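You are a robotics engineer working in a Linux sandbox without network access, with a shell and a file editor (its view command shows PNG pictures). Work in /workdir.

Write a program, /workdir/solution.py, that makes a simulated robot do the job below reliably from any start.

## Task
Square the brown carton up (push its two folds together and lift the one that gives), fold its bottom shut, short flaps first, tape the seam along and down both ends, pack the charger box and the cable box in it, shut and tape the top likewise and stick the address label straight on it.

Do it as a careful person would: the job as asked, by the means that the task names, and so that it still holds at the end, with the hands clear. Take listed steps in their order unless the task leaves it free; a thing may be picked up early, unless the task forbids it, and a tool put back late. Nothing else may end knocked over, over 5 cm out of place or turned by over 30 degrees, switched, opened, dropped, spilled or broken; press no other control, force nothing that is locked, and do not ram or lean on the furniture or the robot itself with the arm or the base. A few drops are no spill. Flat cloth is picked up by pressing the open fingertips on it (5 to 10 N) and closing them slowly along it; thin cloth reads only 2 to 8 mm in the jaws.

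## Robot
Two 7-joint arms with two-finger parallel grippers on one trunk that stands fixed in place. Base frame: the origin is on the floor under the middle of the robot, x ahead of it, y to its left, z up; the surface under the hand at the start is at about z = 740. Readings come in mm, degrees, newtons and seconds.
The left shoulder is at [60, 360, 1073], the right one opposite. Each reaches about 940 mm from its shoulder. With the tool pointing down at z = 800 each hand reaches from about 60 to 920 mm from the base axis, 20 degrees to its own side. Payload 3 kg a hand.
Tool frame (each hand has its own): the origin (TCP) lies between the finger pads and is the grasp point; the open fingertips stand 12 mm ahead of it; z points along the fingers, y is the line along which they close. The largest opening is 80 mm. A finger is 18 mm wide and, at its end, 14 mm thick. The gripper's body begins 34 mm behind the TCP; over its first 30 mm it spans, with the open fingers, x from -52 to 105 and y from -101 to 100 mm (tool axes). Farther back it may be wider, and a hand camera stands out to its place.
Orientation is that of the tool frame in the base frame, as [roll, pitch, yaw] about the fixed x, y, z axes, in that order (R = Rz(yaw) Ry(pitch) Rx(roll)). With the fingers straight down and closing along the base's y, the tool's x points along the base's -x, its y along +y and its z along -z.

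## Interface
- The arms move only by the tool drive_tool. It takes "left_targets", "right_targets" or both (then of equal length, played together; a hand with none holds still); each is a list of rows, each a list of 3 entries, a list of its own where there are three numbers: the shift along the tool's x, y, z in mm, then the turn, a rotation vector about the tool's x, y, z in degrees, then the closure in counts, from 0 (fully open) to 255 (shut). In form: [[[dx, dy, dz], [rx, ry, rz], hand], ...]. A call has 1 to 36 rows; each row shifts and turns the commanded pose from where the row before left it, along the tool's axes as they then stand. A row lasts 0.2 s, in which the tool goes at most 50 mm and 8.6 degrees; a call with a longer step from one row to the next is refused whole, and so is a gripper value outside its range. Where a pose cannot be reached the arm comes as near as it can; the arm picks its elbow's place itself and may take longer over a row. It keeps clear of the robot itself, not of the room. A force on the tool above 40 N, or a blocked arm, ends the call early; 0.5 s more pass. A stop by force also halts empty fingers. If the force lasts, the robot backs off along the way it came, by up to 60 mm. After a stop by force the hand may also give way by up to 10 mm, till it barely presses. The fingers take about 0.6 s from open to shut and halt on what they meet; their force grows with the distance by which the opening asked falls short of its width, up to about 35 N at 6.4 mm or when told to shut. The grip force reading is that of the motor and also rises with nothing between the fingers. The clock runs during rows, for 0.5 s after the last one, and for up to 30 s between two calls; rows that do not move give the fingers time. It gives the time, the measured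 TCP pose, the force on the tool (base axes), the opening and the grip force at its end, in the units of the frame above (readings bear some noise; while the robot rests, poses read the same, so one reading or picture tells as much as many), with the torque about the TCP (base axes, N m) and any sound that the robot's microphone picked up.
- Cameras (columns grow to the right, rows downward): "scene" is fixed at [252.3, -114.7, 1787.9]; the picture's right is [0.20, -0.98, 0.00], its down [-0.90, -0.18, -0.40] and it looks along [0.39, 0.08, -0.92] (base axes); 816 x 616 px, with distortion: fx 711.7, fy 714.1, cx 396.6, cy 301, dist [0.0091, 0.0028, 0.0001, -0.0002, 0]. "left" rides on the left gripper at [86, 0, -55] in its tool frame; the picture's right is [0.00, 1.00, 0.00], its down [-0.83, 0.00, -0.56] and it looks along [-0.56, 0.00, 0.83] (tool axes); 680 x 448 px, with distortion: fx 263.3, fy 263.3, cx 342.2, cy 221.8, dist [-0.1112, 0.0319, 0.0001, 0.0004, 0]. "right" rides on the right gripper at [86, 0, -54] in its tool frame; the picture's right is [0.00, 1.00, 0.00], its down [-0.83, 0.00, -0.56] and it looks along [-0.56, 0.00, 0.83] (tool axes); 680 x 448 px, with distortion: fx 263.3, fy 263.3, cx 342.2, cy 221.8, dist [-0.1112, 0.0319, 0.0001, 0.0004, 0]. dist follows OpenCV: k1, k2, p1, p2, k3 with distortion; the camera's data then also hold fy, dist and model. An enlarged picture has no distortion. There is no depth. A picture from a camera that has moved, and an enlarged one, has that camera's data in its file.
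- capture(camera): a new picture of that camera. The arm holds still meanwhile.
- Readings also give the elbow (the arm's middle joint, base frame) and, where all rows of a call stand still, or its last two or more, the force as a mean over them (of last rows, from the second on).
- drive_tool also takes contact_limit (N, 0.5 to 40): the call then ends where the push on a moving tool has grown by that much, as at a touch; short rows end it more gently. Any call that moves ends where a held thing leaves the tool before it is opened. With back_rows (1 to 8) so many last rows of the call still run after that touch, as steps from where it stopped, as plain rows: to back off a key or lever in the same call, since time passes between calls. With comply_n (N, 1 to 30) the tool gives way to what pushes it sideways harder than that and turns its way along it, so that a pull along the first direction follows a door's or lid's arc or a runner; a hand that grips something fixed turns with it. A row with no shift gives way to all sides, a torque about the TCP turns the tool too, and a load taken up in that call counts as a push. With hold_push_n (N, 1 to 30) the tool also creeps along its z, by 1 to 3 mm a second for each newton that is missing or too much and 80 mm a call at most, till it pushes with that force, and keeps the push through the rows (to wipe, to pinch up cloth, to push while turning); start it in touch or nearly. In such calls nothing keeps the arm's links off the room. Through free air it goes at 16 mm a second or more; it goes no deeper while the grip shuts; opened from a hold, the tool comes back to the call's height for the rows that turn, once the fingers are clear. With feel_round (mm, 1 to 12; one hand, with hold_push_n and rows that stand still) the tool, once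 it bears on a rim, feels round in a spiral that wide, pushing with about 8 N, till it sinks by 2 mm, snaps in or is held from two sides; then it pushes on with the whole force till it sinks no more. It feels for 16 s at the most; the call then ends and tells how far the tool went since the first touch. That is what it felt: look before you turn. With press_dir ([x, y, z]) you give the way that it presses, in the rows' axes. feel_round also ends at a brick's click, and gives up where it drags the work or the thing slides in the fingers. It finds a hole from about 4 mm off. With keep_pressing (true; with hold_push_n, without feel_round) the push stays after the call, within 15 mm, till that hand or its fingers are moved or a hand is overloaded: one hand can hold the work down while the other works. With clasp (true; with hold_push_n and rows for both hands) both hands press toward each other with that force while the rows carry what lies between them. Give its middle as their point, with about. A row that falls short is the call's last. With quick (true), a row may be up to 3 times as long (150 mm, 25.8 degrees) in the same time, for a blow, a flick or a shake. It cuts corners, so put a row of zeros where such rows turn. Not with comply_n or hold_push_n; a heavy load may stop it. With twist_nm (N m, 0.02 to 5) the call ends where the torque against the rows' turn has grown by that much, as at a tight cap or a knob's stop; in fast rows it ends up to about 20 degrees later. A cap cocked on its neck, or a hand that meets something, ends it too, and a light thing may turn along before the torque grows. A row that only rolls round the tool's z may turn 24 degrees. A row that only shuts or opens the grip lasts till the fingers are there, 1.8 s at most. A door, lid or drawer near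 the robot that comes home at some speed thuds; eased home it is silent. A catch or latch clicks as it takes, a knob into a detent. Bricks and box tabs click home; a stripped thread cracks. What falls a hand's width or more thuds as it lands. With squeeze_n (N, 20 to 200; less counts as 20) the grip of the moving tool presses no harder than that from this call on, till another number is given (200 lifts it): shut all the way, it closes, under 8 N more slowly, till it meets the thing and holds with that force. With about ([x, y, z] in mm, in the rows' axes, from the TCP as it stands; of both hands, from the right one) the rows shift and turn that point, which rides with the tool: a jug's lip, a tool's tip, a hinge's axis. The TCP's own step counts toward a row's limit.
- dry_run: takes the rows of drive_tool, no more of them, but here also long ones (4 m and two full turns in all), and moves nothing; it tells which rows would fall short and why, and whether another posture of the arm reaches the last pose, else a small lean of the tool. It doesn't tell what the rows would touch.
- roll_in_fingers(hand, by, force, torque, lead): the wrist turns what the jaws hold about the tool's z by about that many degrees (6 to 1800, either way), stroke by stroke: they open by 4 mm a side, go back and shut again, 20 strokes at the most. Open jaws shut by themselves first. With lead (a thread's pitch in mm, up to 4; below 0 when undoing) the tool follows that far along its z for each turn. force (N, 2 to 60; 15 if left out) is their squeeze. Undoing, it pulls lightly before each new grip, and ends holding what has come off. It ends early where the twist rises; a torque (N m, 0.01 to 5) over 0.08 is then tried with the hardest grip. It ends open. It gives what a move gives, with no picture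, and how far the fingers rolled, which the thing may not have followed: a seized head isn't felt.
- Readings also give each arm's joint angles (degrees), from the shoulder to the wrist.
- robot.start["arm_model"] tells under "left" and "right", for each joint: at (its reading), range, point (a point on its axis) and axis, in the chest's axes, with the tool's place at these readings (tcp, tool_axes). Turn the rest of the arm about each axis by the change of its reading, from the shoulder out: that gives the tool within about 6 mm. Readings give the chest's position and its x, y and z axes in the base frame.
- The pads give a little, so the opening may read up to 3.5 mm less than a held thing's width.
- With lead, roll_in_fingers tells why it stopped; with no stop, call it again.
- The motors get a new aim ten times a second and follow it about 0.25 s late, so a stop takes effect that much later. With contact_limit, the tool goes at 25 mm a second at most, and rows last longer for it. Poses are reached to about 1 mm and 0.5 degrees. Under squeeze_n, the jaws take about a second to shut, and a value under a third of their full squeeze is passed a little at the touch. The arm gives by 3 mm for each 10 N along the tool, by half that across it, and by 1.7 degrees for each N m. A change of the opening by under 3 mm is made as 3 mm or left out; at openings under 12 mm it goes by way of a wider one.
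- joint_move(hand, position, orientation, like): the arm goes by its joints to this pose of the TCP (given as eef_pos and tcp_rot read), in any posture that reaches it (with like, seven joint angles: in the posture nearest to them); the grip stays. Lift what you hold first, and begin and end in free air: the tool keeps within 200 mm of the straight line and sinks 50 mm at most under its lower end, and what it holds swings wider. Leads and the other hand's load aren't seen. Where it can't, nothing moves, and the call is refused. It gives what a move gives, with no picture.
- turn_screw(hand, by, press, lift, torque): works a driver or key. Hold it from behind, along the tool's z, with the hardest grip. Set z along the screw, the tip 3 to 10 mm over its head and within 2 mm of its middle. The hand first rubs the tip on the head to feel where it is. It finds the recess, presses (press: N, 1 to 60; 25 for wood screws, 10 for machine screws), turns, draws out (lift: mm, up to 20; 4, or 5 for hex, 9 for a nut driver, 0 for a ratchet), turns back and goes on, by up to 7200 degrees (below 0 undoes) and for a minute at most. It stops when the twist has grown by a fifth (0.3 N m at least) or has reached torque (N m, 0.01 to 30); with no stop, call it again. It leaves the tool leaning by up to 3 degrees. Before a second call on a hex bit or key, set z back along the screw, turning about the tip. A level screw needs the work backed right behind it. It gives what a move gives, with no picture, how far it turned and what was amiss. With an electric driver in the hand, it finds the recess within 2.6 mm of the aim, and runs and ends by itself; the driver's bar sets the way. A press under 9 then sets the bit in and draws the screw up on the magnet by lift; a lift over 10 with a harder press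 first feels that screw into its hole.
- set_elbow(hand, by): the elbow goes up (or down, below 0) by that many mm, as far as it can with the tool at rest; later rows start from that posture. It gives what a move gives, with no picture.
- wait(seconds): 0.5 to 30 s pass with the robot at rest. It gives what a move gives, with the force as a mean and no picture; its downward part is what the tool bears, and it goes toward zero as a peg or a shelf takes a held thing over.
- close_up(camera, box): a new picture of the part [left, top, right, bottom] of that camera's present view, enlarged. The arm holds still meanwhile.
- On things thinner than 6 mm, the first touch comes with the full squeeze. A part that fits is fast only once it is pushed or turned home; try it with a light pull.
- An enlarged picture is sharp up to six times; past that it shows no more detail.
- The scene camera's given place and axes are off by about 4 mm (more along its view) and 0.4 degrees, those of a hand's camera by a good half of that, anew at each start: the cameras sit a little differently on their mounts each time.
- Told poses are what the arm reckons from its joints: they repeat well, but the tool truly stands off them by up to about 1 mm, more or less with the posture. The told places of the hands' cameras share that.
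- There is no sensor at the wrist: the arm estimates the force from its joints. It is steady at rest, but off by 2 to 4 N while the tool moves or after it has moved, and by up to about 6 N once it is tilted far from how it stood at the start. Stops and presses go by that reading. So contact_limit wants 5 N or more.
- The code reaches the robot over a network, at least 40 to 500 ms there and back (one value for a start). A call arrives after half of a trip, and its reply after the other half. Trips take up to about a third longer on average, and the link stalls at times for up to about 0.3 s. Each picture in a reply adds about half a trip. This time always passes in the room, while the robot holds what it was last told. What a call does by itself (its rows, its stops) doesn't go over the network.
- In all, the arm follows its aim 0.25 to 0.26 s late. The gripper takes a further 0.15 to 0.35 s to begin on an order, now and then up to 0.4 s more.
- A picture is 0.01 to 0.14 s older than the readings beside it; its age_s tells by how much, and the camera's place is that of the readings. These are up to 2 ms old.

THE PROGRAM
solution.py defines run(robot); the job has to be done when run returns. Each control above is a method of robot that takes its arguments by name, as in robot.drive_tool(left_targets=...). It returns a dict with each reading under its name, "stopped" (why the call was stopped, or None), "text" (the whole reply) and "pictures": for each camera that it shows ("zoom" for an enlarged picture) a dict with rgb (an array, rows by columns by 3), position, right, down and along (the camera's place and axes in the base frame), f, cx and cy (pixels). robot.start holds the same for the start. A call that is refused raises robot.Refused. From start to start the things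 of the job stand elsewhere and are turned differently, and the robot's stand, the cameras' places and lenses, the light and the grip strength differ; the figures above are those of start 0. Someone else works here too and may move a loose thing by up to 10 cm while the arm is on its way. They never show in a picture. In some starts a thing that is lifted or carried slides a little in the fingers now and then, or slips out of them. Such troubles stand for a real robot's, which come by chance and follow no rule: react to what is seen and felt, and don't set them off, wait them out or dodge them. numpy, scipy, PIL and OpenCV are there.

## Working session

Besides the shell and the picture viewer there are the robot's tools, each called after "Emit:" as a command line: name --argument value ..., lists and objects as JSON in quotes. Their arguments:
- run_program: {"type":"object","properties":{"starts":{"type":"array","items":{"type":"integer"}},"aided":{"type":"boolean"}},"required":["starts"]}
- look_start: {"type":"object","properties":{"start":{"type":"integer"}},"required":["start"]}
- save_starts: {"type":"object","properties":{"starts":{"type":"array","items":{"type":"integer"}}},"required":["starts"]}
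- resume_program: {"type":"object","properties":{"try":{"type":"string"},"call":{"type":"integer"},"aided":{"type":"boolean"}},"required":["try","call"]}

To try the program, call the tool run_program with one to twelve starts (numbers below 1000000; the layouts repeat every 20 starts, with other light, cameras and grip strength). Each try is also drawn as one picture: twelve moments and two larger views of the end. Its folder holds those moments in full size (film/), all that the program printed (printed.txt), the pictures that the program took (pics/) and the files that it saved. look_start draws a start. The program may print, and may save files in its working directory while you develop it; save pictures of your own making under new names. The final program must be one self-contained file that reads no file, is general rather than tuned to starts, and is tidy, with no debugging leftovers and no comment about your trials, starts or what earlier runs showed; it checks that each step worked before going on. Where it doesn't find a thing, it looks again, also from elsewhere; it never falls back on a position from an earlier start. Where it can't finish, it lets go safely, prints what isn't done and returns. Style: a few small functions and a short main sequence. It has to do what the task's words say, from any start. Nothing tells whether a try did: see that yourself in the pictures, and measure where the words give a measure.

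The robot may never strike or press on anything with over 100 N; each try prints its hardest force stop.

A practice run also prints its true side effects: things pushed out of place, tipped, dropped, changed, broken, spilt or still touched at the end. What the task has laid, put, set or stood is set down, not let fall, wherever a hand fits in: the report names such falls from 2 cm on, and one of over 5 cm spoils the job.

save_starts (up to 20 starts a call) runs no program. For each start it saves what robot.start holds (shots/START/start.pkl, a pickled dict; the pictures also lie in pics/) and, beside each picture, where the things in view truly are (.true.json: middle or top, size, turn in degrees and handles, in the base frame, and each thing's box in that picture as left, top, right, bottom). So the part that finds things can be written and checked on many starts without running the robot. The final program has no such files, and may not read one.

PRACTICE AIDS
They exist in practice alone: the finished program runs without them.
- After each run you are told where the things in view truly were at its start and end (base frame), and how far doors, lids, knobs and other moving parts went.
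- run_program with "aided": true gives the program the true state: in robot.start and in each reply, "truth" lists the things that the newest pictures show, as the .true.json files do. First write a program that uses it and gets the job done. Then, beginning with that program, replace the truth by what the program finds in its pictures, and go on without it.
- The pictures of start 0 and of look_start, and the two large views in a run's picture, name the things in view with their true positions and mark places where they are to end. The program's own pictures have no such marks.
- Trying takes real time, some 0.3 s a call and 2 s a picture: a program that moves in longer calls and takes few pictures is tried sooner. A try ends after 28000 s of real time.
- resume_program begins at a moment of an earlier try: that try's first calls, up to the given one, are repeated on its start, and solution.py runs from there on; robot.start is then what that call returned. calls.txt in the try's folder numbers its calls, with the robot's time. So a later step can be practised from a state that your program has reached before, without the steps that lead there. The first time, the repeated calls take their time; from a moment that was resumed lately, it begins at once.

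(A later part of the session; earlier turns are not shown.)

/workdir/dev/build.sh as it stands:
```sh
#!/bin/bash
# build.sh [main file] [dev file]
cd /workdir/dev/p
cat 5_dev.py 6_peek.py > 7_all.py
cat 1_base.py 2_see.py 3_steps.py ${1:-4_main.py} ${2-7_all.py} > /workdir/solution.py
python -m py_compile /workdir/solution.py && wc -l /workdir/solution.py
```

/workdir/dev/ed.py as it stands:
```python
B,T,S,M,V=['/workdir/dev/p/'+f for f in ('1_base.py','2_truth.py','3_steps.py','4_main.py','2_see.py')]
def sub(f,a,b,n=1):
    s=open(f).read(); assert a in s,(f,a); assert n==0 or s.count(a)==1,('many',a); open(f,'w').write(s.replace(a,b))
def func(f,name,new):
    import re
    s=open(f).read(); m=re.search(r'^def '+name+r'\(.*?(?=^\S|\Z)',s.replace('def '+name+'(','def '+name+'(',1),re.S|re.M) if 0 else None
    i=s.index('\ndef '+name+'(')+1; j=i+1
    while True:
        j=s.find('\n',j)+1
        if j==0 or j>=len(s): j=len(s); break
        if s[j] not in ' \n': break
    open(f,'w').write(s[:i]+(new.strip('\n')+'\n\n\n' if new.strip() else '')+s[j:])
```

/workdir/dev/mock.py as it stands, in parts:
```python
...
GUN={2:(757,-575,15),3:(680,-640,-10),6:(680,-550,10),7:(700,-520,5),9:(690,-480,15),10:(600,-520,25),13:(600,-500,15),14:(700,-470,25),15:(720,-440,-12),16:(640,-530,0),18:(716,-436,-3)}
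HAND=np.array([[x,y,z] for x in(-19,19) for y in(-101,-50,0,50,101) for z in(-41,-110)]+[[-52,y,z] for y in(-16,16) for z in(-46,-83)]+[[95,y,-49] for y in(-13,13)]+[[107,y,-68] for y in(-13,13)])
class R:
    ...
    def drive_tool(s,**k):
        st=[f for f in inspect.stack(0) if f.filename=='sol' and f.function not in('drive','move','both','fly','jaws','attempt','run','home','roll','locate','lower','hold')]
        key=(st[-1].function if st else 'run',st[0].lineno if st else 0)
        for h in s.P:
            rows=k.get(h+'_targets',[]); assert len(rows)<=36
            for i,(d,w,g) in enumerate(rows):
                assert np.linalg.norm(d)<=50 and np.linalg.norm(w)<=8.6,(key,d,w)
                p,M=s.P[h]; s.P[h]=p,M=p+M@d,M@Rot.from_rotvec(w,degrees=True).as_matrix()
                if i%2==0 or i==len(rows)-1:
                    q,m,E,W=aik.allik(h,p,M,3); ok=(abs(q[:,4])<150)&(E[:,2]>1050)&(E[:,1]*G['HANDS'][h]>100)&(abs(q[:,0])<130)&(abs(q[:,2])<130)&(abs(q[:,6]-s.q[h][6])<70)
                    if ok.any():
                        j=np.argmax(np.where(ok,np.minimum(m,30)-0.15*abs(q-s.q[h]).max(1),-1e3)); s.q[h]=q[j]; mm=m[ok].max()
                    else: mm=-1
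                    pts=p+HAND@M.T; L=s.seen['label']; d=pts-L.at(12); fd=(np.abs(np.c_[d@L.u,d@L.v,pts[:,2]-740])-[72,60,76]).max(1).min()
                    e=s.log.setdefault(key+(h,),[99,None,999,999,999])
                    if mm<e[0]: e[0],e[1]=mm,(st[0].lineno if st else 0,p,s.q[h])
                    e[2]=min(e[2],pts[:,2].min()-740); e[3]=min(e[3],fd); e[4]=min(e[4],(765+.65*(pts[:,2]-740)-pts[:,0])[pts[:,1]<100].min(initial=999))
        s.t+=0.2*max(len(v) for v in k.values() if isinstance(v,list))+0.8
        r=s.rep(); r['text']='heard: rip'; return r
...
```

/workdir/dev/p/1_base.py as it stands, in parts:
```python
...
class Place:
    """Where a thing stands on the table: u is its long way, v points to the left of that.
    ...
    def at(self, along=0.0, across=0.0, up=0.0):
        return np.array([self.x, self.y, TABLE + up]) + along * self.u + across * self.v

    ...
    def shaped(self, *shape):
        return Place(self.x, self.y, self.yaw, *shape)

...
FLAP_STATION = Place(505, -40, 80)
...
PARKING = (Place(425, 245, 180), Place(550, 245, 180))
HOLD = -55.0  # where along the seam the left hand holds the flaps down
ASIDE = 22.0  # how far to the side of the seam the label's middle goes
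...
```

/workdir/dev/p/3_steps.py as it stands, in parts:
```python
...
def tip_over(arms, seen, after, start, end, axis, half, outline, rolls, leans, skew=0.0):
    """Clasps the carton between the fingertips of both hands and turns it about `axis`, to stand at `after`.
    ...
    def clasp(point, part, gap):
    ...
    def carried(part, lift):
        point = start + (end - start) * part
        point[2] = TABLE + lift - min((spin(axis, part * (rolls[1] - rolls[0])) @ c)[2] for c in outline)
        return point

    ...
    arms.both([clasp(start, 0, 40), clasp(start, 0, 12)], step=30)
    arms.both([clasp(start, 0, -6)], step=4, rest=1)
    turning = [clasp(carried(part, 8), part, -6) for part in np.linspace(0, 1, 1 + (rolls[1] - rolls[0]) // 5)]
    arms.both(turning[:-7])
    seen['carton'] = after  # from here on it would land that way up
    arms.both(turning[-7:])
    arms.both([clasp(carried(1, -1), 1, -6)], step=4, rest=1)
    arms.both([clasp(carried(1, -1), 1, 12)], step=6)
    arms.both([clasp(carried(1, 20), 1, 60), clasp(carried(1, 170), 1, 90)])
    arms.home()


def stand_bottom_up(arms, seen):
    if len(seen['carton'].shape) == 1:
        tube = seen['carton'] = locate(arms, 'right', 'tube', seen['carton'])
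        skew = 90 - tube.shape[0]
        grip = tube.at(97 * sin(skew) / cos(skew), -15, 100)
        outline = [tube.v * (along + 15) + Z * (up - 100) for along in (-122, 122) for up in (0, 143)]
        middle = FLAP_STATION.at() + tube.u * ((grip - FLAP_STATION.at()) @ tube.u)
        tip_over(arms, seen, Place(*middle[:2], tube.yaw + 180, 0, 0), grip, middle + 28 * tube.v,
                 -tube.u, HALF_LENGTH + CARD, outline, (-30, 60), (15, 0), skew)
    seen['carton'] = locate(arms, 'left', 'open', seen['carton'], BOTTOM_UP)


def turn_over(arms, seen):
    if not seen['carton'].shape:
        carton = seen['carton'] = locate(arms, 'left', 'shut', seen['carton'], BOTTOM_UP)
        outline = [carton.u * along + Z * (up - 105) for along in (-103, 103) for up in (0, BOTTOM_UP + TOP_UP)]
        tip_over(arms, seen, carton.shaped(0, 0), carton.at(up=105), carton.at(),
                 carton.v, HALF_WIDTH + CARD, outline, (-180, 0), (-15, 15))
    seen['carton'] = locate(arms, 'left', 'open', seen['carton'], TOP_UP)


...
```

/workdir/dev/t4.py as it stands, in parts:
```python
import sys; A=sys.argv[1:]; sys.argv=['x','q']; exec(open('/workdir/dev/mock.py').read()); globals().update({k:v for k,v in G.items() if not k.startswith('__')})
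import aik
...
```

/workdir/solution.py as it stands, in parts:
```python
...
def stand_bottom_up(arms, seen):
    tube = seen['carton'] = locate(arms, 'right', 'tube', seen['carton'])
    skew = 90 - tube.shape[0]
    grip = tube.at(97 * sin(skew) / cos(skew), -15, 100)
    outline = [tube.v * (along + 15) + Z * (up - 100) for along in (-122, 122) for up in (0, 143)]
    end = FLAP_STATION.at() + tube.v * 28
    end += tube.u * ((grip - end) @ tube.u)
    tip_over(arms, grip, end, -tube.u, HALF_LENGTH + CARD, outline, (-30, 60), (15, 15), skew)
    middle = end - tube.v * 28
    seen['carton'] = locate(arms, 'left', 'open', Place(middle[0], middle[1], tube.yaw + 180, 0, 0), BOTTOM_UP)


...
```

```bash
cd /workdir/dev; python - <<'E'
from ed import *
sub(S,'''        middle = FLAP_STATION.at() + tube.u * ((grip - FLAP_STATION.at()) @ tube.u)
''','''        middle = FLAP_STATION.at() - X * np.clip(740 - seen['label'].x, 0, 50)  # clear of the label feeder
        middle += tube.u * ((grip - middle) @ tube.u)
''')
sub(S,"(-30, 60), (15, 0), skew","(-30, 60), (15, 15), skew")
m='/workdir/dev/mock.py'
sub(m,"for z in(-41,-110)]","for z in(-41,-64,-87,-110)]")
sub(m,"d=pts-L.at(12); fd=(np.abs(np.c_[d@L.u,d@L.v,pts[:,2]-740])-[72,60,76]).max(1).min()","d=pts-L.at(); d=np.c_[d@L.u,d@L.v,d[:,2]]; fd=min((np.abs(d-[26,0,0])-[59,60,76]).max(1).min(),(np.abs(d-[0,0,75])-[57,38,1]).max(1).min())")
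E
M0=-5 F0=22 python mock.py q 11 9 15 0 1 | cut -c1-160; python mock.py v 11 | grep -E "spread|fold_short|swing" | awk '{print $1,$2,$3,$4}' | sort -t m -k3 | awk '{m=substr($4,2)+0; if (m<25) print}'
```

```text
The carton is packed, taped and labelled.
layout 11 time 751
  park_box 568 left m49 568 [638. -13. 760.] [31. 50.  2. 91. -2. 39. 25.] tab61 feed22 board116
  park_box 570 left m49 570 [638. -13. 760.] [31. 50.  2. 91. -2. 39. 25.] tab61 feed22 board116
  park_box 574 left m52 574 [638. -13. 782.] [31. 47.  2. 92. -2. 41. 25.] tab84 feed22 board130
  square_up 725 left m45 725 [533. 173. 835.] [ -22.   24.   37.  134.   33.   30. -119.] tab13 feed16 board177
  stand_bottom_up 762 left m31 762 [520.  64. 887.] [ 54.  50. -48. 113.  96. 118.  88.] tab55 feed9 board211
  stand_bottom_up 763 left m31 763 [520.  64. 884.] [ 55.  52. -50. 113.  98. 120.  88.] tab46 feed9 board205
  stand_bottom_up 764 left m31 764 [521.  68. 878.] [ 58.  56. -54. 113. 101. 124.  88.] tab46 feed1 board201
  stand_bottom_up 765 left m22 765 [ 542.  157. 1049.] [ 60.  47. -74. 113.  93. 137.  97.] tab57 feed5 board999
  turn_over 760 left m48 760 [532.  50. 865.] [ 129.  -73. -112.  129.   45.   26.    4.] tab10 feed10 board196
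  turn_over 762 left m49 762 [532.  50. 861.] [ 129.  -73. -112.  129.   44.   26.   10.] tab42 feed9 board173
  turn_over 763 left m54 763 [533.  50. 817.] [ 130.  -80. -115.  126.   17.   24.   58.] tab33 feed-0 board167
  turn_over 764 left m54 764 [536.  68. 811.] [ 129.  -78. -117.  126.   20.   26.   55.] tab33 feed1 board164
  turn_over 765 left m46 765 [547. 145. 982.] [ 111.  -54. -101.  133.   33.   43.   61.] tab44 feed-1 board999
The carton is packed, taped and labelled.
layout 9 time 749
  stand_bottom_up 764 left m28 764 [559.  59. 878.] [ 44.  51. -40. 104.  94. 114.  91.] tab46 feed21 board158
The carton is packed, taped and labelled.
layout 15 time 752
  stand_bottom_up 764 left m28 764 [559.  59. 878.] [ 44.  51. -40. 104.  94. 114.  91.] tab46 feed16 board158
  stand_bottom_up 765 left m16 765 [ 580.  148. 1049.] [ 57.  57. -76. 106. 105. 143. 103.] tab57 feed8 board220
The carton is packed, taped and labelled.
layout 0 time 751
  stand_bottom_up 762 left m25 762 [558.  55. 887.] [ 57.  61. -57. 105. 108. 127.  94.] tab55 feed19 board165
  stand_bottom_up 763 left m25 763 [558.  55. 884.] [ 58.  62. -57. 105. 108. 127.  94.] tab46 feed19 board159
  stand_bottom_up 764 left m28 764 [559.  59. 878.] [ 44.  51. -40. 104.  94. 114.  91.] tab46 feed14 board158
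  stand_bottom_up 765 left m16 765 [ 580.  148. 1049.] [ 57.  57. -76. 106. 105. 143. 103.] tab57 feed9 board220
The carton is packed, taped and labelled.
layout 1 time 744
```

```bash
cd /workdir/dev; python - <<'E'
from ed import *
sub(S,'''        middle = FLAP_STATION.at() - X * np.clip(740 - seen['label'].x, 0, 50)  # clear of the label feeder
        middle += tube.u * ((grip - middle) @ tube.u)
''','''        middle = FLAP_STATION.at() + CLEAR_OF_FEEDER
        middle += tube.u * ((grip - middle) @ tube.u)
''')
sub(S,"(-30, 60), (15, 15), skew","(-30, 60), (15, 5), skew")
sub(S,'''        tip_over(arms, seen, carton.shaped(0, 0), carton.at(up=105), carton.at(),
''','''        middle = carton.at() + CLEAR_OF_FEEDER
        tip_over(arms, seen, Place(*middle[:2], carton.yaw, 0, 0), carton.at(up=105), middle,
''')
sub(S,"clasp(carried(1, 20), 1, 60), clasp(carried(1, 170), 1, 90)","clasp(carried(1, 50), 1, 30), clasp(carried(1, 170), 1, 80)")
sub(B,"HOLD = -55.0","CLEAR_OF_FEEDER = -38 * X  # the left hand sticks out toward the label feeder as it turns the carton\nHOLD = -55.0")
E
M0=18 F0=25 python mock.py q 11 0 | cut -c1-160
```

```text
The carton is packed, taped and labelled.
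layout 11 time 751
  park_box 569 left m49 569 [638. -13. 760.] [31. 50.  2. 91. -2. 39. 25.] tab61 feed22 board116
  park_box 571 left m49 571 [638. -13. 760.] [31. 50.  2. 91. -2. 39. 25.] tab61 feed22 board116
  park_box 575 left m52 575 [638. -13. 782.] [31. 47.  2. 92. -2. 41. 25.] tab84 feed22 board130
  square_up 726 left m45 726 [533. 173. 835.] [ -22.   24.   37.  134.   33.   30. -119.] tab13 feed16 board177
  stand_bottom_up 757 right m3 757 [ 389. -156. 1040.] [ 74. -56. -76. 171. -68.   4. 115.] tab175 feed332 board438
  stand_bottom_up 758 right m8 758 [ 429. -207.  947.] [  78.  -86. -119.  166.  -60.    4.   91.] tab45 feed364 board343
  stand_bottom_up 763 left m31 763 [520.  62. 886.] [ 56.  51. -50. 119. 107. 120.  88.] tab50 feed12 board213
  stand_bottom_up 764 left m31 764 [520.  62. 883.] [ 57.  52. -50. 119. 107. 121.  88.] tab41 feed12 board207
  stand_bottom_up 765 left m34 765 [521.  67. 877.] [ 58.  54. -52. 119. 109. 123.  88.] tab41 feed13 board204
  stand_bottom_up 766 left m19 766 [ 540.  146. 1048.] [ 65.  46. -76. 122. 103. 135. 100.] tab67 feed15 board999
  shut_and_tape 907 right m17 907 [ 447. -166.  991.] [ 88. -82. -94. 157. -62.  30. -35.] tab92 feed249 board308
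  shut_and_tape 909 right m17 909 [ 446. -182. 1001.] [ 85. -80. -89. 157. -59.  35. -29.] tab218 feed354 board400
  shut_and_tape 1096 right m16 1096 [ 293.    2. 1060.] [-67.  66. 105. 159. 143.  20. -86.] tab158 feed214 board386
  shut_and_tape 1098 right m13 1098 [ 269.    6. 1051.] [-66.  68. 102. 161. 148.  21. -95.] tab115 feed280 board580
  shut_and_tape 1099 right m14 1099 [ 271.    5. 1017.] [ -62.   78.   90.  160.  149.   19. -110.] tab80 feed285 board549
  shut_and_tape 1100 right m16 1100 [283.   4. 993.] [ -61.   83.   84.  157.  145.   16. -122.] tab86 feed259 board518
  shut_and_tape 1101 right m-1 1101 [ 425. -218. 1038.] [ -83.   79.   80.  144. -150.  -26. -134.] tab149 feed265 board341
  shut_and_tape 960 right m-1 960 [ 496. -346.  966.] [ -83.   79.   80.  144. -150.  -26. -134.] tab90 feed487 board250
  turn_over 758 left m46 758 [542. 112. 952.] [ 114.  -68. -102.  134.   17.   33. -110.] tab22 feed24 board188
  turn_over 761 left m43 761 [501.  50. 865.] [ 129.  -68. -112.  133.   56.   28.   -5.] tab10 feed13 board196
  turn_over 763 left m44 763 [500.  50. 861.] [ 129.  -68. -112.  133.   55.   27.    1.] tab42 feed17 board211
  turn_over 764 left m47 764 [495.  50. 817.] [ 129.  -76. -115.  132.   28.   21.   49.] tab33 feed17 board205
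  turn_over 765 left m47 765 [496.  55. 811.] [ 130.  -75. -116.  132.   31.   23.   46.] tab33 feed18 board202
  flip_gun 929 right m18 929 [ 417. -394.  842.] [  74.  -57.  -95.  156.  -80.   58. -134.] tab68 feed464 board302
  flip_gun 1019 right m12 1019 [ 412. -394.  849.] [100.  31. -87. 162.  81.  29. -62.] tab68 feed378 board341
  flip_gun 1021 right m17 1021 [ 387. -394.  767.] [ 72.  35. -58. 157.  86.  30. -65.] tab68 feed477 board373
  flip_gun 1022 right m11 1022 [ 387. -394.  879.] [106.  53. -98. 163.  71.  57. -53.] tab105 feed477 board398
The carton is packed, taped and labelled.
layout 0 time 750
  stand_bottom_up 757 right m7 757 [ 371. -132. 1070.] [  3. -50.  32. 167.  80.  42.  19.] tab175 feed296 board438
  stand_bottom_up 758 right m-1 758 [ 431. -199.  895.] [ 90. -88. -97. 143. 150. -17. -98.] tab45 feed301 board343
  shut_and_tape 907 right m17 907 [ 447. -166.  991.] [ 88. -82. -94. 157. -62.  30. -35.] tab92 feed211 board308
  shut_and_tape 909 right m17 909 [ 446. -182. 1001.] [ 85. -80. -89. 157. -59.  35. -29.] tab218 feed286 board400
  shut_and_tape 1096 right m16 1096 [ 293.    2. 1060.] [-67.  66. 105. 159. 143.  20. -86.] tab158 feed208 board386
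  shut_and_tape 1098 right m13 1098 [ 269.    6. 1051.] [-66.  68. 102. 161. 148.  21. -95.] tab115 feed340 board580
  shut_and_tape 1099 right m14 1099 [ 271.    5. 1017.] [ -62.   78.   90.  160.  149.   19. -110.] tab80 feed356 board549
  shut_and_tape 1100 right m16 1100 [283.   4. 993.] [ -61.   83.   84.  157.  145.   16. -122.] tab86 feed273 board518
  shut_and_tape 1101 right m-1 1101 [ 425. -218. 1038.] [ -83.   79.   80.  144. -150.  -26. -134.] tab149 feed262 board341
  shut_and_tape 960 right m-1 960 [ 496. -346.  966.] [ -83.   79.   80.  144. -150.  -26. -134.] tab90 feed482 board250
  flip_gun 929 right m18 929 [ 417. -394.  842.] [  74.  -57.  -95.  156.  -80.   58. -134.] tab68 feed396 board302
  flip_gun 1019 right m12 1019 [ 412. -394.  849.] [100.  31. -87. 162.  81.  29. -62.] tab68 feed395 board341
  flip_gun 1021 right m17 1021 [ 387. -394.  767.] [ 72.  35. -58. 157.  86.  30. -65.] tab68 feed395 board373
  flip_gun 1022 right m11 1022 [ 387. -394.  879.] [106.  53. -98. 163.  71.  57. -53.] tab105 feed395 board398
```

```bash
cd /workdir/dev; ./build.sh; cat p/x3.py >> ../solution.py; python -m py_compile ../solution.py
```

```text
1288 /workdir/solution.py
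```

Emit:
run_program --starts '[131,127,129,113,114,115]' --aided true

```text
start 131: the program ran to its end; ended at 1746 s after 788 calls; force stops 0; side effects: none; picture: runs/059_start131/film.png
truly, at the start (base frame, mm): brown carton middle [664.0, -197.0, 742.0], turned -103.0 degrees; charger box middle [524.0, 29.0, 758.0], turned -130.0 degrees; brown carton inside top [621.0, -187.0, 813.0], turned -103.0 degrees; cable box middle [668.0, -18.0, 753.0], turned 81.0 degrees; address label middle [700.0, 161.0, 815.0], turned -116.0 degrees; brown carton back bottom flap middle [548.0, -313.0, 751.0], turned to 0.0 degrees (shut 90.0, open 0.0); brown carton back wall middle [632.0, -333.0, 751.0], turned to 178.0 degrees (shut 90.0, open 0.0); brown carton right bottom flap middle [545.0, -344.0, 744.0], turned to -0.0 degrees (shut 90.0, open 0.0); label feeder middle [723.0, 149.0, 777.0], turned -116.0 degrees; brown carton right wall middle [625.0, -363.0, 744.0], turned to 2.0 degrees (shut 90.0, open 0.0); brown carton front bottom flap middle [580.0, -177.0, 742.0], turned to 0.0 degrees (shut 90.0, open 0.0); brown carton left bottom flap middle [591.0, -149.0, 748.0], turned to 0.0 degrees (shut 90.0, open 0.0); brown carton left wall middle [671.0, -168.0, 748.0], turned to 2.0 degrees (shut 90.0, open 0.0); brown carton back top flap middle [716.0, -353.0, 751.0], turned to 0.0 degrees (shut 90.0, open 0.0); brown carton right top flap middle [705.0, -382.0, 744.0], turned to -0.0 degrees (shut 90.0, open 0.0); brown carton front top flap middle [748.0, -217.0, 742.0], turned to 0.0 degrees (shut 90.0, open 0.0)
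truly, at the end (base frame, mm): brown carton middle [540.0, 42.0, 861.0], turned -178.0 degrees; charger box middle [426.0, 246.0, 758.0], turned -90.0 degrees; brown carton inside top [543.0, -30.0, 906.0], turned -178.0 degrees; cable box middle [555.0, 246.0, 753.0], turned 91.0 degrees; address label middle [700.0, 161.0, 815.0], turned -116.0 degrees; brown carton back bottom flap middle [537.0, -66.0, 912.0], turned to 90.4 degrees (shut 90.0, open 0.0); brown carton back wall middle [538.0, -102.0, 861.0], turned to 92.6 degrees (shut 90.0, open 0.0); brown carton front bottom flap middle [541.0, 6.0, 912.0], turned to 89.9 degrees (shut 90.0, open 0.0); brown carton right bottom flap middle [473.0, -33.0, 908.0], turned to 90.1 degrees (shut 90.0, open 0.0); brown carton right wall middle [438.0, -33.0, 861.0], turned to 87.4 degrees (shut 90.0, open 0.0); brown carton left bottom flap middle [606.0, -27.0, 908.0], turned to 90.5 degrees (shut 90.0, open 0.0)
truly, parts that move: brown carton back bottom flap turns from 90 (shut) to 0 (open) degrees: 0 at the start, -58.3 to 90.5 on the way, 90.4 at the end; brown carton back wall turns from 90 (shut) to 0 (open) degrees: 178 at the start, 45 to 178 on the way, 92.6 at the end; brown carton right bottom flap turns from 90 (shut) to 0 (open) degrees: -0 at the start, -0 to 152.2 on the way, 90.1 at the end; brown carton right wall turns from 90 (shut) to 0 (open) degrees: 2 at the start, 2 to 135 on the way, 87.4 at the end; brown carton front bottom flap turns from 90 (shut) to 0 (open) degrees: 0 at the start, -60.3 to 90.4 on the way, 89.9 at the end; brown carton left bottom flap turns from 90 (shut) to 0 (open) degrees: 0 at the start, 0 to 159.3 on the way, 90.5 at the end; brown carton left wall turns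 from 90 (shut) to 0 (open) degrees: 2 at the start, 2 to 135 on the way, 87.4 at the end; brown carton back top flap turns from 90 (shut) to 0 (open) degrees: 0 at the start, -1.1 to 19.2 on the way, 6.8 at the end
shut_and_tape: the tape does not cover the seam and both ends
shut_and_tape: there is nothing to press on
shut_and_tape: the tape does not cover the seam and both ends
shut_and_tape: there is nothing to press on
shut_and_tape: the tape does not cover the seam and both ends
GAVE UP shutting and taping the bottom

start 127: the program ran to its end; ended at 1824 s after 818 calls; force stops 0; side effects: none; picture: runs/059_start127/film.png
truly, at the start (base frame, mm): brown carton middle [620.0, -263.0, 742.0], turned -101.0 degrees; charger box middle [544.0, -63.0, 758.0], turned 44.0 degrees; brown carton inside top [576.0, -255.0, 813.0], turned -101.0 degrees; cable box middle [656.0, 88.0, 753.0], turned 119.0 degrees; address label middle [804.0, 49.0, 815.0], turned -93.0 degrees; brown carton back bottom flap middle [508.0, -383.0, 751.0], turned to 0.0 degrees (shut 90.0, open 0.0); brown carton right bottom flap middle [506.0, -414.0, 744.0], turned to -0.0 degrees (shut 90.0, open 0.0); brown carton back wall middle [592.0, -400.0, 751.0], turned to 178.0 degrees (shut 90.0, open 0.0); brown carton right wall middle [587.0, -430.0, 744.0], turned to 2.0 degrees (shut 90.0, open 0.0); brown carton front bottom flap middle [535.0, -246.0, 742.0], turned to 0.0 degrees (shut 90.0, open 0.0); brown carton left bottom flap middle [545.0, -218.0, 748.0], turned to 0.0 degrees (shut 90.0, open 0.0); brown carton left wall middle [626.0, -234.0, 748.0], turned to 2.0 degrees (shut 90.0, open 0.0); label feeder middle [830.0, 47.0, 777.0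], turned -93.0 degrees; brown carton back top flap middle [677.0, -417.0, 751.0], turned to 0.0 degrees (shut 90.0, open 0.0); brown carton right top flap middle [667.0, -446.0, 744.0], turned to -0.0 degrees (shut 90.0, open 0.0); brown carton front top flap middle [705.0, -280.0, 742.0], turned to 0.0 degrees (shut 90.0, open 0.0)
truly, at the end (base frame, mm): brown carton middle [543.0, 40.0, 861.0], turned 175.0 degrees; charger box middle [553.0, 244.0, 758.0], turned 90.0 degrees; brown carton inside top [536.0, -31.0, 906.0], turned 175.0 degrees; cable box middle [426.0, 244.0, 753.0], turned 90.0 degrees; address label middle [804.0, 49.0, 815.0], turned -93.0 degrees; brown carton back bottom flap middle [527.0, -66.0, 912.0], turned to 90.3 degrees (shut 90.0, open 0.0); brown carton back wall middle [524.0, -102.0, 861.0], turned to 92.7 degrees (shut 90.0, open 0.0); brown carton front bottom flap middle [540.0, 5.0, 912.0], turned to 90.3 degrees (shut 90.0, open 0.0); brown carton right bottom flap middle [467.0, -26.0, 908.0], turned to 90.0 degrees (shut 90.0, open 0.0); brown carton right wall middle [432.0, -22.0, 861.0], turned to 87.3 degrees (shut 90.0, open 0.0); brown carton left bottom flap middle [599.0, -35.0, 908.0], turned to 90.0 degrees (shut 90.0, open 0.0)
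truly, parts that move: brown carton back bottom flap turns from 90 (shut) to 0 (open) degrees: 0 at the start, -59.2 to 90.8 on the way, 90.3 at the end; brown carton right bottom flap turns from 90 (shut) to 0 (open) degrees: -0 at the start, -0 to 155.1 on the way, 90 at the end; brown carton back wall turns from 90 (shut) to 0 (open) degrees: 178 at the start, 45 to 178 on the way, 92.7 at the end; brown carton right wall turns from 90 (shut) to 0 (open) degrees: 2 at the start, 2 to 135 on the way, 87.3 at the end; brown carton front bottom flap turns from 90 (shut) to 0 (open) degrees: 0 at the start, -63.8 to 90.4 on the way, 90.3 at the end; brown carton left bottom flap turns from 90 (shut) to 0 (open) degrees: 0 at the start, 0 to 154.9 on the way, 90 at the end; brown carton left wall turns from 90 (shut) to 0 (open) degrees: 2 at the start, 2 to 135 on the way, 87.3 at the end; brown carton back top flap turns from 90 (shut) to 0 (open) degrees: 0 at the start, -6.2 to 19.3 on the way, -1.2 at the end
shut_and_tape: stopped in row 27 (right hand): the held thing left the tool; the commanded pose is now the measured one
shut_and_tape: the tape does not cover the seam and both ends
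shut_and_tape: the tape does not cover the seam and both ends
shut_and_tape: the tape does not cover the seam and both ends
shut_and_tape: the tape does not cover the seam and both ends
GAVE UP shutting and taping the bottom

start 129: the program ran to its end; ended at 565 s after 242 calls; force stops 0; side effects: none; picture: runs/059_start129/film.png
truly, at the start (base frame, mm): brown carton middle [564.0, -154.0, 742.0], turned -123.0 degrees; charger box middle [603.0, 125.0, 758.0], turned 133.0 degrees; brown carton inside top [527.0, -130.0, 813.0], turned -123.0 degrees; cable box middle [490.0, 240.0, 753.0], turned -102.0 degrees; address label middle [748.0, 83.0, 815.0], turned -93.0 degrees; brown carton back top flap middle [562.0, -318.0, 751.0], turned to 0.0 degrees (shut 90.0, open 0.0); brown carton back wall middle [489.0, -272.0, 751.0], turned to 178.0 degrees (shut 90.0, open 0.0); brown carton right top flap middle [542.0, -341.0, 744.0], turned to -0.0 degrees (shut 90.0, open 0.0); brown carton right wall middle [473.0, -297.0, 744.0], turned to 2.0 degrees (shut 90.0, open 0.0); brown carton front top flap middle [637.0, -200.0, 742.0], turned to 0.0 degrees (shut 90.0, open 0.0); brown carton back bottom flap middle [416.0, -225.0, 751.0], turned to 0.0 degrees (shut 90.0, open 0.0); brown carton left top flap middle [650.0, -173.0, 748.0], turned to 0.0 degrees (shut 90.0, open 0.0); brown carton right bottom flap middle [403.0, -253.0, 744.0], turned to -0.0 degrees (shut 90.0, open 0.0); brown carton left wall middle [581.0, -128.0, 748.0], turned to 2.0 degrees (shut 90.0, open 0.0); red tape gun middle [651.0, -476.0, 769.0], turned 14.0 degrees; brown carton front bottom flap middle [492.0, -107.0, 742.0], turned to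 0.0 degrees (shut 90.0, open 0.0)
truly, at the end (base frame, mm): brown carton middle [501.0, 160.0, 861.0], turned 172.0 degrees; charger box middle [552.0, 245.0, 758.0], turned 91.0 degrees; brown carton inside top [491.0, 89.0, 906.0], turned 172.0 degrees; cable box middle [424.0, 245.0, 753.0], turned -90.0 degrees; address label middle [748.0, 83.0, 815.0], turned -93.0 degrees; brown carton front bottom flap middle [497.0, 134.0, 936.0], turned to 48.4 degrees (shut 90.0, open 0.0); brown carton right bottom flap middle [422.0, 98.0, 909.0], turned to 89.0 degrees (shut 90.0, open 0.0); brown carton back bottom flap middle [478.0, 47.0, 934.0], turned to 53.0 degrees (shut 90.0, open 0.0); brown carton right wall middle [387.0, 104.0, 861.0], turned to 87.2 degrees (shut 90.0, open 0.0); brown carton left bottom flap middle [553.0, 82.0, 908.0], turned to 89.6 degrees (shut 90.0, open 0.0); brown carton left wall middle [588.0, 75.0, 861.0], turned to 87.2 degrees (shut 90.0, open 0.0); brown carton back wall middle [474.0, 19.0, 861.0], turned to 92.8 degrees (shut 90.0, open 0.0); brown carton right top flap middle [387.0, 104.0, 779.0], turned to -0.0 degrees (shut 90.0, open 0.0)
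truly, parts that move: brown carton back top flap turns from 90 (shut) to 0 (open) degrees: 0 at the start, -1 to 2.7 on the way, -0.5 at the end; brown carton back wall turns from 90 (shut) to 0 (open) degrees: 178 at the start, 45 to 178 on the way, 92.8 at the end; brown carton right top flap turns from 90 (shut) to 0 (open) degrees: -0 at the start, -0 to -0 on the way, -0 at the end; brown carton right wall turns from 90 (shut) to 0 (open) degrees: 2 at the start, 2 to 135 on the way, 87.2 at the end; brown carton front top flap turns from 90 (shut) to 0 (open) degrees: 0 at the start, -0.5 to 1.4 on the way, 1.4 at the end; brown carton back bottom flap turns from 90 (shut) to 0 (open) degrees: 0 at the start, -64 to 90.8 on the way, 53 at the end; brown carton left top flap turns from 90 (shut) to 0 (open) degrees: 0 at the start, 0 to 0.9 on the way, 0.9 at the end; brown carton right bottom flap turns from 90 (shut) to 0 (open) degrees: -0 at the start, -0 to 155.5 on the way, 89 at the end
recover_only: nothing of the kind "gun" is to be seen
recover_only: nothing of the kind "gun" is to be seen
recover_only: nothing of the kind "gun" is to be seen
recover_only: nothing of the kind "gun" is to be seen
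recover_only: nothing of the kind "gun" is to be seen

start 113: the program ran to its end; ended at 1306 s after 601 calls; force stops 0; side effects: none; picture: runs/059_start113/film.png
truly, at the start (base frame, mm): brown carton middle [672.0, -173.0, 742.0], turned -129.0 degrees; charger box middle [599.0, 78.0, 758.0], turned -46.0 degrees; brown carton inside top [638.0, -144.0, 813.0], turned -129.0 degrees; cable box middle [597.0, 228.0, 753.0], turned 134.0 degrees; address label middle [786.0, 141.0, 815.0], turned -105.0 degrees; brown carton back bottom flap middle [517.0, -226.0, 751.0], turned to 0.0 degrees (shut 90.0, open 0.0); brown carton right bottom flap middle [501.0, -252.0, 744.0], turned to -0.0 degrees (shut 90.0, open 0.0); label feeder middle [811.0, 134.0, 777.0], turned -105.0 degrees; brown carton back wall middle [584.0, -281.0, 751.0], turned to 178.0 degrees (shut 90.0, open 0.0); brown carton front bottom flap middle [606.0, -118.0, 742.0], turned to 0.0 degrees (shut 90.0, open 0.0); brown carton left bottom flap middle [628.0, -97.0, 748.0], turned to 0.0 degrees (shut 90.0, open 0.0); brown carton back top flap middle [650.0, -336.0, 751.0], turned to 0.0 degrees (shut 90.0, open 0.0); brown carton left wall middle [691.0, -149.0, 748.0], turned to 2.0 degrees (shut 90.0, open 0.0); brown carton front top flap middle [739.0, -227.0, 742.0], turned to 0.0 degrees (shut 90.0, open 0.0); brown carton left top flap middle [755.0, -202.0, 748.0], turned to 0.0 degrees (shut 90.0, open 0.0); red tape gun middle [581.0, -536.0, 769.0], turned 10.0 degrees
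truly, at the end (base frame, mm): brown carton middle [534.0, 36.0, 861.0], turned 173.0 degrees; charger box middle [550.0, 245.0, 758.0], turned -90.0 degrees; brown carton inside top [525.0, -35.0, 906.0], turned 173.0 degrees; cable box middle [425.0, 245.0, 753.0], turned 90.0 degrees; address label middle [786.0, 141.0, 815.0], turned -105.0 degrees; brown carton back bottom flap middle [514.0, -70.0, 911.0], turned to 90.4 degrees (shut 90.0, open 0.0); brown carton back wall middle [510.0, -106.0, 861.0], turned to 92.7 degrees (shut 90.0, open 0.0); brown carton front bottom flap middle [529.0, 1.0, 911.0], turned to 90.3 degrees (shut 90.0, open 0.0); brown carton right bottom flap middle [456.0, -28.0, 908.0], turned to 90.2 degrees (shut 90.0, open 0.0); red tape gun middle [587.0, -523.0, 769.0], turned 15.0 degrees; brown carton left bottom flap middle [588.0, -41.0, 907.0], turned to 90.4 degrees (shut 90.0, open 0.0); brown carton right wall middle [421.0, -22.0, 861.0], turned to 87.3 degrees (shut 90.0, open 0.0)
truly, parts that move: brown carton back bottom flap turns from 90 (shut) to 0 (open) degrees: 0 at the start, -55.4 to 90.6 on the way, 90.4 at the end; brown carton right bottom flap turns from 90 (shut) to 0 (open) degrees: -0 at the start, -0 to 154.9 on the way, 90.2 at the end; brown carton back wall turns from 90 (shut) to 0 (open) degrees: 178 at the start, 45 to 178 on the way, 92.7 at the end; brown carton front bottom flap turns from 90 (shut) to 0 (open) degrees: 0 at the start, -67.6 to 90.4 on the way, 90.3 at the end; brown carton left bottom flap turns from 90 (shut) to 0 (open) degrees: 0 at the start, 0 to 156.1 on the way, 90.4 at the end; brown carton back top flap turns from 90 (shut) to 0 (open) degrees: 0 at the start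, -0.8 to 8.5 on the way, 8.3 at the end; brown carton left wall turns from 90 (shut) to 0 (open) degrees: 2 at the start, 2 to 135 on the way, 87.3 at the end; brown carton front top flap turns from 90 (shut) to 0 (open) degrees: 0 at the start, 0 to 19.2 on the way, 8.1 at the end
recover_only: the right hand cannot reach
DONE

start 114: the program ran to its end; ended at 1103 s after 500 calls; force stops 0; side effects: none; picture: runs/059_start114/film.png
truly, at the start (base frame, mm): brown carton middle [644.0, -128.0, 742.0], turned -120.0 degrees; charger box middle [671.0, 66.0, 758.0], turned -154.0 degrees; brown carton inside top [605.0, -106.0, 813.0], turned -120.0 degrees; cable box middle [504.0, 129.0, 753.0], turned 124.0 degrees; address label middle [808.0, 165.0, 815.0], turned -121.0 degrees; brown carton back wall middle [573.0, -249.0, 751.0], turned to 178.0 degrees (shut 90.0, open 0.0); brown carton back top flap middle [648.0, -293.0, 751.0], turned to 0.0 degrees (shut 90.0, open 0.0); brown carton back bottom flap middle [499.0, -206.0, 751.0], turned to 0.0 degrees (shut 90.0, open 0.0); brown carton right bottom flap middle [487.0, -234.0, 744.0], turned to -0.0 degrees (shut 90.0, open 0.0); red tape gun middle [676.0, -505.0, 769.0], turned 27.0 degrees; brown carton front top flap middle [718.0, -172.0, 742.0], turned to 0.0 degrees (shut 90.0, open 0.0); brown carton left wall middle [659.0, -102.0, 748.0], turned to 2.0 degrees (shut 90.0, open 0.0); brown carton left top flap middle [730.0, -144.0, 748.0], turned to 0.0 degrees (shut 90.0, open 0.0); brown carton front bottom flap middle [569.0, -85.0, 742.0], turned to 0.0 degrees (shut 90.0, open 0.0); brown carton left bottom flap middle [588.0, -61.0, 748.0], turned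 to 0.0 degrees (shut 90.0, open 0.0); label feeder middle [830.0, 151.0, 777.0], turned -121.0 degrees
truly, at the end (base frame, mm): brown carton middle [537.0, 37.0, 861.0], turned 174.0 degrees; charger box middle [552.0, 245.0, 758.0], turned -90.0 degrees; brown carton inside top [529.0, -34.0, 906.0], turned 174.0 degrees; cable box middle [425.0, 245.0, 753.0], turned 90.0 degrees; address label middle [808.0, 165.0, 815.0], turned -121.0 degrees; brown carton back bottom flap middle [519.0, -69.0, 912.0], turned to 90.3 degrees (shut 90.0, open 0.0); brown carton back wall middle [515.0, -105.0, 861.0], turned to 92.7 degrees (shut 90.0, open 0.0); brown carton front bottom flap middle [533.0, 2.0, 912.0], turned to 90.4 degrees (shut 90.0, open 0.0); brown carton right bottom flap middle [460.0, -28.0, 908.0], turned to 90.4 degrees (shut 90.0, open 0.0); brown carton left bottom flap middle [592.0, -40.0, 908.0], turned to 90.2 degrees (shut 90.0, open 0.0); brown carton right wall middle [424.0, -23.0, 861.0], turned to 87.3 degrees (shut 90.0, open 0.0)
truly, parts that move: brown carton back wall turns from 90 (shut) to 0 (open) degrees: 178 at the start, 45 to 178 on the way, 92.7 at the end; brown carton back top flap turns from 90 (shut) to 0 (open) degrees: 0 at the start, -1 to 19.2 on the way, 6.7 at the end; brown carton back bottom flap turns from 90 (shut) to 0 (open) degrees: 0 at the start, -59.6 to 90.5 on the way, 90.3 at the end; brown carton right bottom flap turns from 90 (shut) to 0 (open) degrees: -0 at the start, -0 to 156.4 on the way, 90.4 at the end; brown carton front top flap turns from 90 (shut) to 0 (open) degrees: 0 at the start, -1.3 to 14.5 on the way, 1.8 at the end; brown carton left wall turns from 90 (shut) to 0 (open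) degrees: 2 at the start, 2 to 135 on the way, 87.3 at the end; brown carton left top flap turns from 90 (shut) to 0 (open) degrees: 0 at the start, 0 to 0.1 on the way, 0.1 at the end; brown carton front bottom flap turns from 90 (shut) to 0 (open) degrees: 0 at the start, -59.7 to 90.4 on the way, 90.4 at the end
DONE

start 115: the program ran to its end; ended at 490 s after 240 calls; force stops 0; side effects: none; picture: runs/059_start115/film.png
truly, at the start (base frame, mm): brown carton middle [688.0, -231.0, 742.0], turned -118.0 degrees; charger box middle [636.0, -27.0, 758.0], turned 107.0 degrees; brown carton inside top [649.0, -210.0, 813.0], turned -118.0 degrees; cable box middle [625.0, 156.0, 753.0], turned 114.0 degrees; address label middle [748.0, 156.0, 815.0], turned -74.0 degrees; label feeder middle [773.0, 163.0, 777.0], turned -74.0 degrees; brown carton back bottom flap middle [546.0, -313.0, 751.0], turned to 0.0 degrees (shut 90.0, open 0.0); brown carton right bottom flap middle [535.0, -342.0, 744.0], turned to -0.0 degrees (shut 90.0, open 0.0); brown carton back wall middle [622.0, -354.0, 751.0], turned to 178.0 degrees (shut 90.0, open 0.0); brown carton front bottom flap middle [612.0, -190.0, 742.0], turned to 0.0 degrees (shut 90.0, open 0.0); brown carton left bottom flap middle [629.0, -165.0, 748.0], turned to 0.0 degrees (shut 90.0, open 0.0); brown carton right wall middle [607.0, -381.0, 744.0], turned to 2.0 degrees (shut 90.0, open 0.0); brown carton left wall middle [702.0, -204.0, 748.0], turned to 2.0 degrees (shut 90.0, open 0.0); brown carton back top flap middle [698.0, -395.0, 751.0], turned to 0.0 degrees (shut 90.0, open 0.0); brown carton right top flap middle [680.0, -420.0, 744.0], turned to -0.0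 degrees (shut 90.0, open 0.0); brown carton front top flap middle [764.0, -272.0, 742.0], turned to 0.0 degrees (shut 90.0, open 0.0)
truly, at the end (base frame, mm): brown carton middle [503.0, 165.0, 861.0], turned 172.0 degrees; charger box middle [555.0, 245.0, 758.0], turned 91.0 degrees; brown carton inside top [492.0, 94.0, 906.0], turned 172.0 degrees; cable box middle [431.0, 246.0, 753.0], turned 92.0 degrees; address label middle [748.0, 156.0, 815.0], turned -74.0 degrees; brown carton front bottom flap middle [499.0, 139.0, 936.0], turned to 48.7 degrees (shut 90.0, open 0.0); brown carton right bottom flap middle [425.0, 103.0, 909.0], turned to 88.9 degrees (shut 90.0, open 0.0); brown carton back bottom flap middle [483.0, 52.0, 934.0], turned to 53.0 degrees (shut 90.0, open 0.0); brown carton right wall middle [390.0, 109.0, 861.0], turned to 88.6 degrees (shut 90.0, open 0.0); brown carton left bottom flap middle [556.0, 86.0, 910.0], turned to 87.7 degrees (shut 90.0, open 0.0); brown carton left wall middle [592.0, 80.0, 861.0], turned to 88.6 degrees (shut 90.0, open 0.0); brown carton back wall middle [479.0, 24.0, 861.0], turned to 91.4 degrees (shut 90.0, open 0.0); brown carton right top flap middle [390.0, 109.0, 779.0], turned to -0.0 degrees (shut 90.0, open 0.0)
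truly, parts that move: brown carton back bottom flap turns from 90 (shut) to 0 (open) degrees: 0 at the start, -59.4 to 90.5 on the way, 53 at the end; brown carton right bottom flap turns from 90 (shut) to 0 (open) degrees: -0 at the start, -0 to 156.1 on the way, 88.9 at the end; brown carton back wall turns from 90 (shut) to 0 (open) degrees: 178 at the start, 45 to 178 on the way, 91.4 at the end; brown carton front bottom flap turns from 90 (shut) to 0 (open) degrees: 0 at the start, -61.7 to 88.5 on the way, 48.7 at the end; brown carton left bottom flap turns from 90 (shut) to 0 (open) degrees: 0 at the start, 0 to 149.5 on the way, 87.7 at the end; brown carton right wall turns from 90 (shut) to 0 (open) degrees: 2 at the start, 2 to 135 on the way, 88.6 at the end; brown carton left wall turns from 90 (shut) to 0 (open) degrees: 2 at the start, 2 to 135 on the way, 88.6 at the end; brown carton back top flap turns from 90 (shut) to 0 (open) degrees: 0 at the start, -1.7 to 1.1 on the way, -0.4 at the end
recover_only: nothing of the kind "gun" is to be seen
recover_only: nothing of the kind "gun" is to be seen
recover_only: nothing of the kind "gun" is to be seen
recover_only: nothing of the kind "gun" is to be seen
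recover_only: the tape gun is not in the jaws
```

```bash
cd /workdir/runs; for s in 131 127 129 113 114 115; do echo "--- $s"; grep -E "DROP|FELL|RECOV|HITCH|gaps ->|sag ->|== (9|10)" 059_start$s/log.txt | sed -E 's/\.0//g; s/; the comm.*//' | cut -c1-130 | tr '\n' '|' | sed 's/|DROP/\nDROP/g; s/|HITCH/\nHITCH/g'; echo; done
```

```text
--- 131
== 9 drops @114|  sag -> -0.43
DROP out 2.73|FELL [([661, -239, 789], 175, 90)] t 313|RECOVERED True [] t 444|  sag -> -0.58
DROP out 2.55|FELL [([648, -285, 789], 171, 90)] t 539|RECOVERED True [] t 672|  sag -> -0.5
DROP back 2.87|FELL [([537, -531, 786], -18, 90)] t 768|RECOVERED True [] t 885|  sag -> -0.58
DROP back 1.8|FELL [([412, -277, 789], 172, 90)] t 960|RECOVERED True [] t 1095|== 10 shutting and taping the bottom @498|  sag -> -0.47|  gaps -> 6
HITCH ['shut_and_tape:1123'] the tape does not cover the seam and both ends|  sag -> -0.41
HITCH ['shut_and_tape:1117', 'lay_tape:1092', 'g:1250'] there is nothing to press on|  sag -> -0.59|  gaps -> 3
HITCH ['shut_and_tape:1123'] the tape does not cover the seam and both ends|  sag -> -0.74
HITCH ['shut_and_tape:1117', 'lay_tape:1092', 'g:1250'] there is nothing to press on|  sag -> -0.34|  gaps -> 3
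HITCH ['shut_and_tape:1123'] the tape does not cover the seam and both ends|
--- 127
== 9 drops @111|  sag -> -0.38
DROP out 0.9|FELL [([428, -419, 769], 23, 0)] t 314|RECOVERED True [] t 362|  sag -> -0.71
DROP out 2.68|FELL [([637, -245, 789], 175, 90)] t 431|RECOVERED True [] t 562|  sag -> -0.82
DROP out 2.52|FELL [([696, -279, 789], 175, 90)] t 653|RECOVERED True [] t 787|  sag -> -0.77
DROP back 1.46|FELL [([442, -137, 769], 168, 0)] t 880|RECOVERED True [] t 997|== 10 shutting and taping the bottom @457|  sag -> -0.59
HITCH ['shut_and_tape:1117', 'lay_tape:1084', 'roll:1076'] stopped in row 27 (right hand): the held thing left the tool|  sag -> -0.48|  gaps -> 6
HITCH ['shut_and_tape:1123'] the tape does not cover the seam and both ends|  sag -> -1|  gaps -> 6
HITCH ['shut_and_tape:1123'] the tape does not cover the seam and both ends|  sag -> -0.56|  gaps -> 6
HITCH ['shut_and_tape:1123'] the tape does not cover the seam and both ends|  sag -> 1.45|  gaps -> 6
HITCH ['shut_and_tape:1123'] the tape does not cover the seam and both ends|
--- 129
== 9 drops @111|  sag -> -0.26
DROP out 3.7|FELL [] t 364
HITCH ['recover_only:1315', 'recover_gun:1032', 'bring:681'] nothing of the kind "gun" is to be seen
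HITCH ['recover_only:1315', 'recover_gun:1032', 'bring:681'] nothing of the kind "gun" is to be seen
HITCH ['recover_only:1315', 'recover_gun:1032', 'bring:681'] nothing of the kind "gun" is to be seen
HITCH ['recover_only:1315', 'recover_gun:1032', 'bring:681'] nothing of the kind "gun" is to be seen
HITCH ['recover_only:1315', 'recover_gun:1032', 'bring:681'] nothing of the kind "gun" is to be seen|RECOVERED False [] t 564|
--- 113
== 9 drops @119|  sag -> -0.58
DROP back 14|FELL [([546, -165, 769], -167, 0)] t 340|RECOVERED True [([581, -534, 769], 11, 0)] t 452|  sag -> -0.6
DROP back 1.76|FELL [([463, -278, 789], 172, 90)] t 544|RECOVERED True [([581, -531, 769], 12, 0)] t 678|  sag -> -0.88
DROP out 1.11|FELL [([681, -250, 769], -176, 0)] t 771|RECOVERED True [([580, -529, 769], 13, 0)] t 897|  sag -> -0.77
DROP out 1.32|FELL [([386, -392, 767], 129, 176)] t 987
HITCH ['recover_only:1315', 'recover_gun:1034', 'flip_gun:1019'] the right hand cannot reach|RECOVERED True [([580, -527, 769], 14, 0)] t 1168|== 10 shutting and taping the bottom @547|  sag -> -0.66|  gaps -> 0|
--- 114
== 9 drops @111|  sag -> -0.92
DROP out 2.87|FELL [([706, -215, 789], -173, 90)] t 321|RECOVERED True [] t 459|  sag -> -15
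DROP out 0.36|FELL [([499, -446, 769], -10, 0)] t 543|RECOVERED True [] t 591|  sag -> -0.52
DROP back 2.79|FELL [([504, -479, 769], -5, 0)] t 668|RECOVERED True [] t 716|  sag -> -1.15
DROP back 1.6|FELL [([415, -233, 789], 171, 90)] t 789|RECOVERED True [([675, -489, 769], 31, 0)] t 940|== 10 shutting and taping the bottom @434|  sag -> -0.81|  gaps -> 0|
--- 115
== 9 drops @112|  sag -> -0.73
DROP out 3.9|FELL [] t 317
HITCH ['recover_only:1315', 'recover_gun:1032', 'bring:681'] nothing of the kind "gun" is to be seen
HITCH ['recover_only:1315', 'recover_gun:1032', 'bring:681'] nothing of the kind "gun" is to be seen
HITCH ['recover_only:1315', 'recover_gun:1032', 'bring:681'] nothing of the kind "gun" is to be seen
HITCH ['recover_only:1315', 'recover_gun:1032', 'bring:681'] nothing of the kind "gun" is to be seen
HITCH ['recover_only:1315', 'recover_gun:1032', 'bring:684'] the tape gun is not in the jaws|RECOVERED False [] t 490|
```

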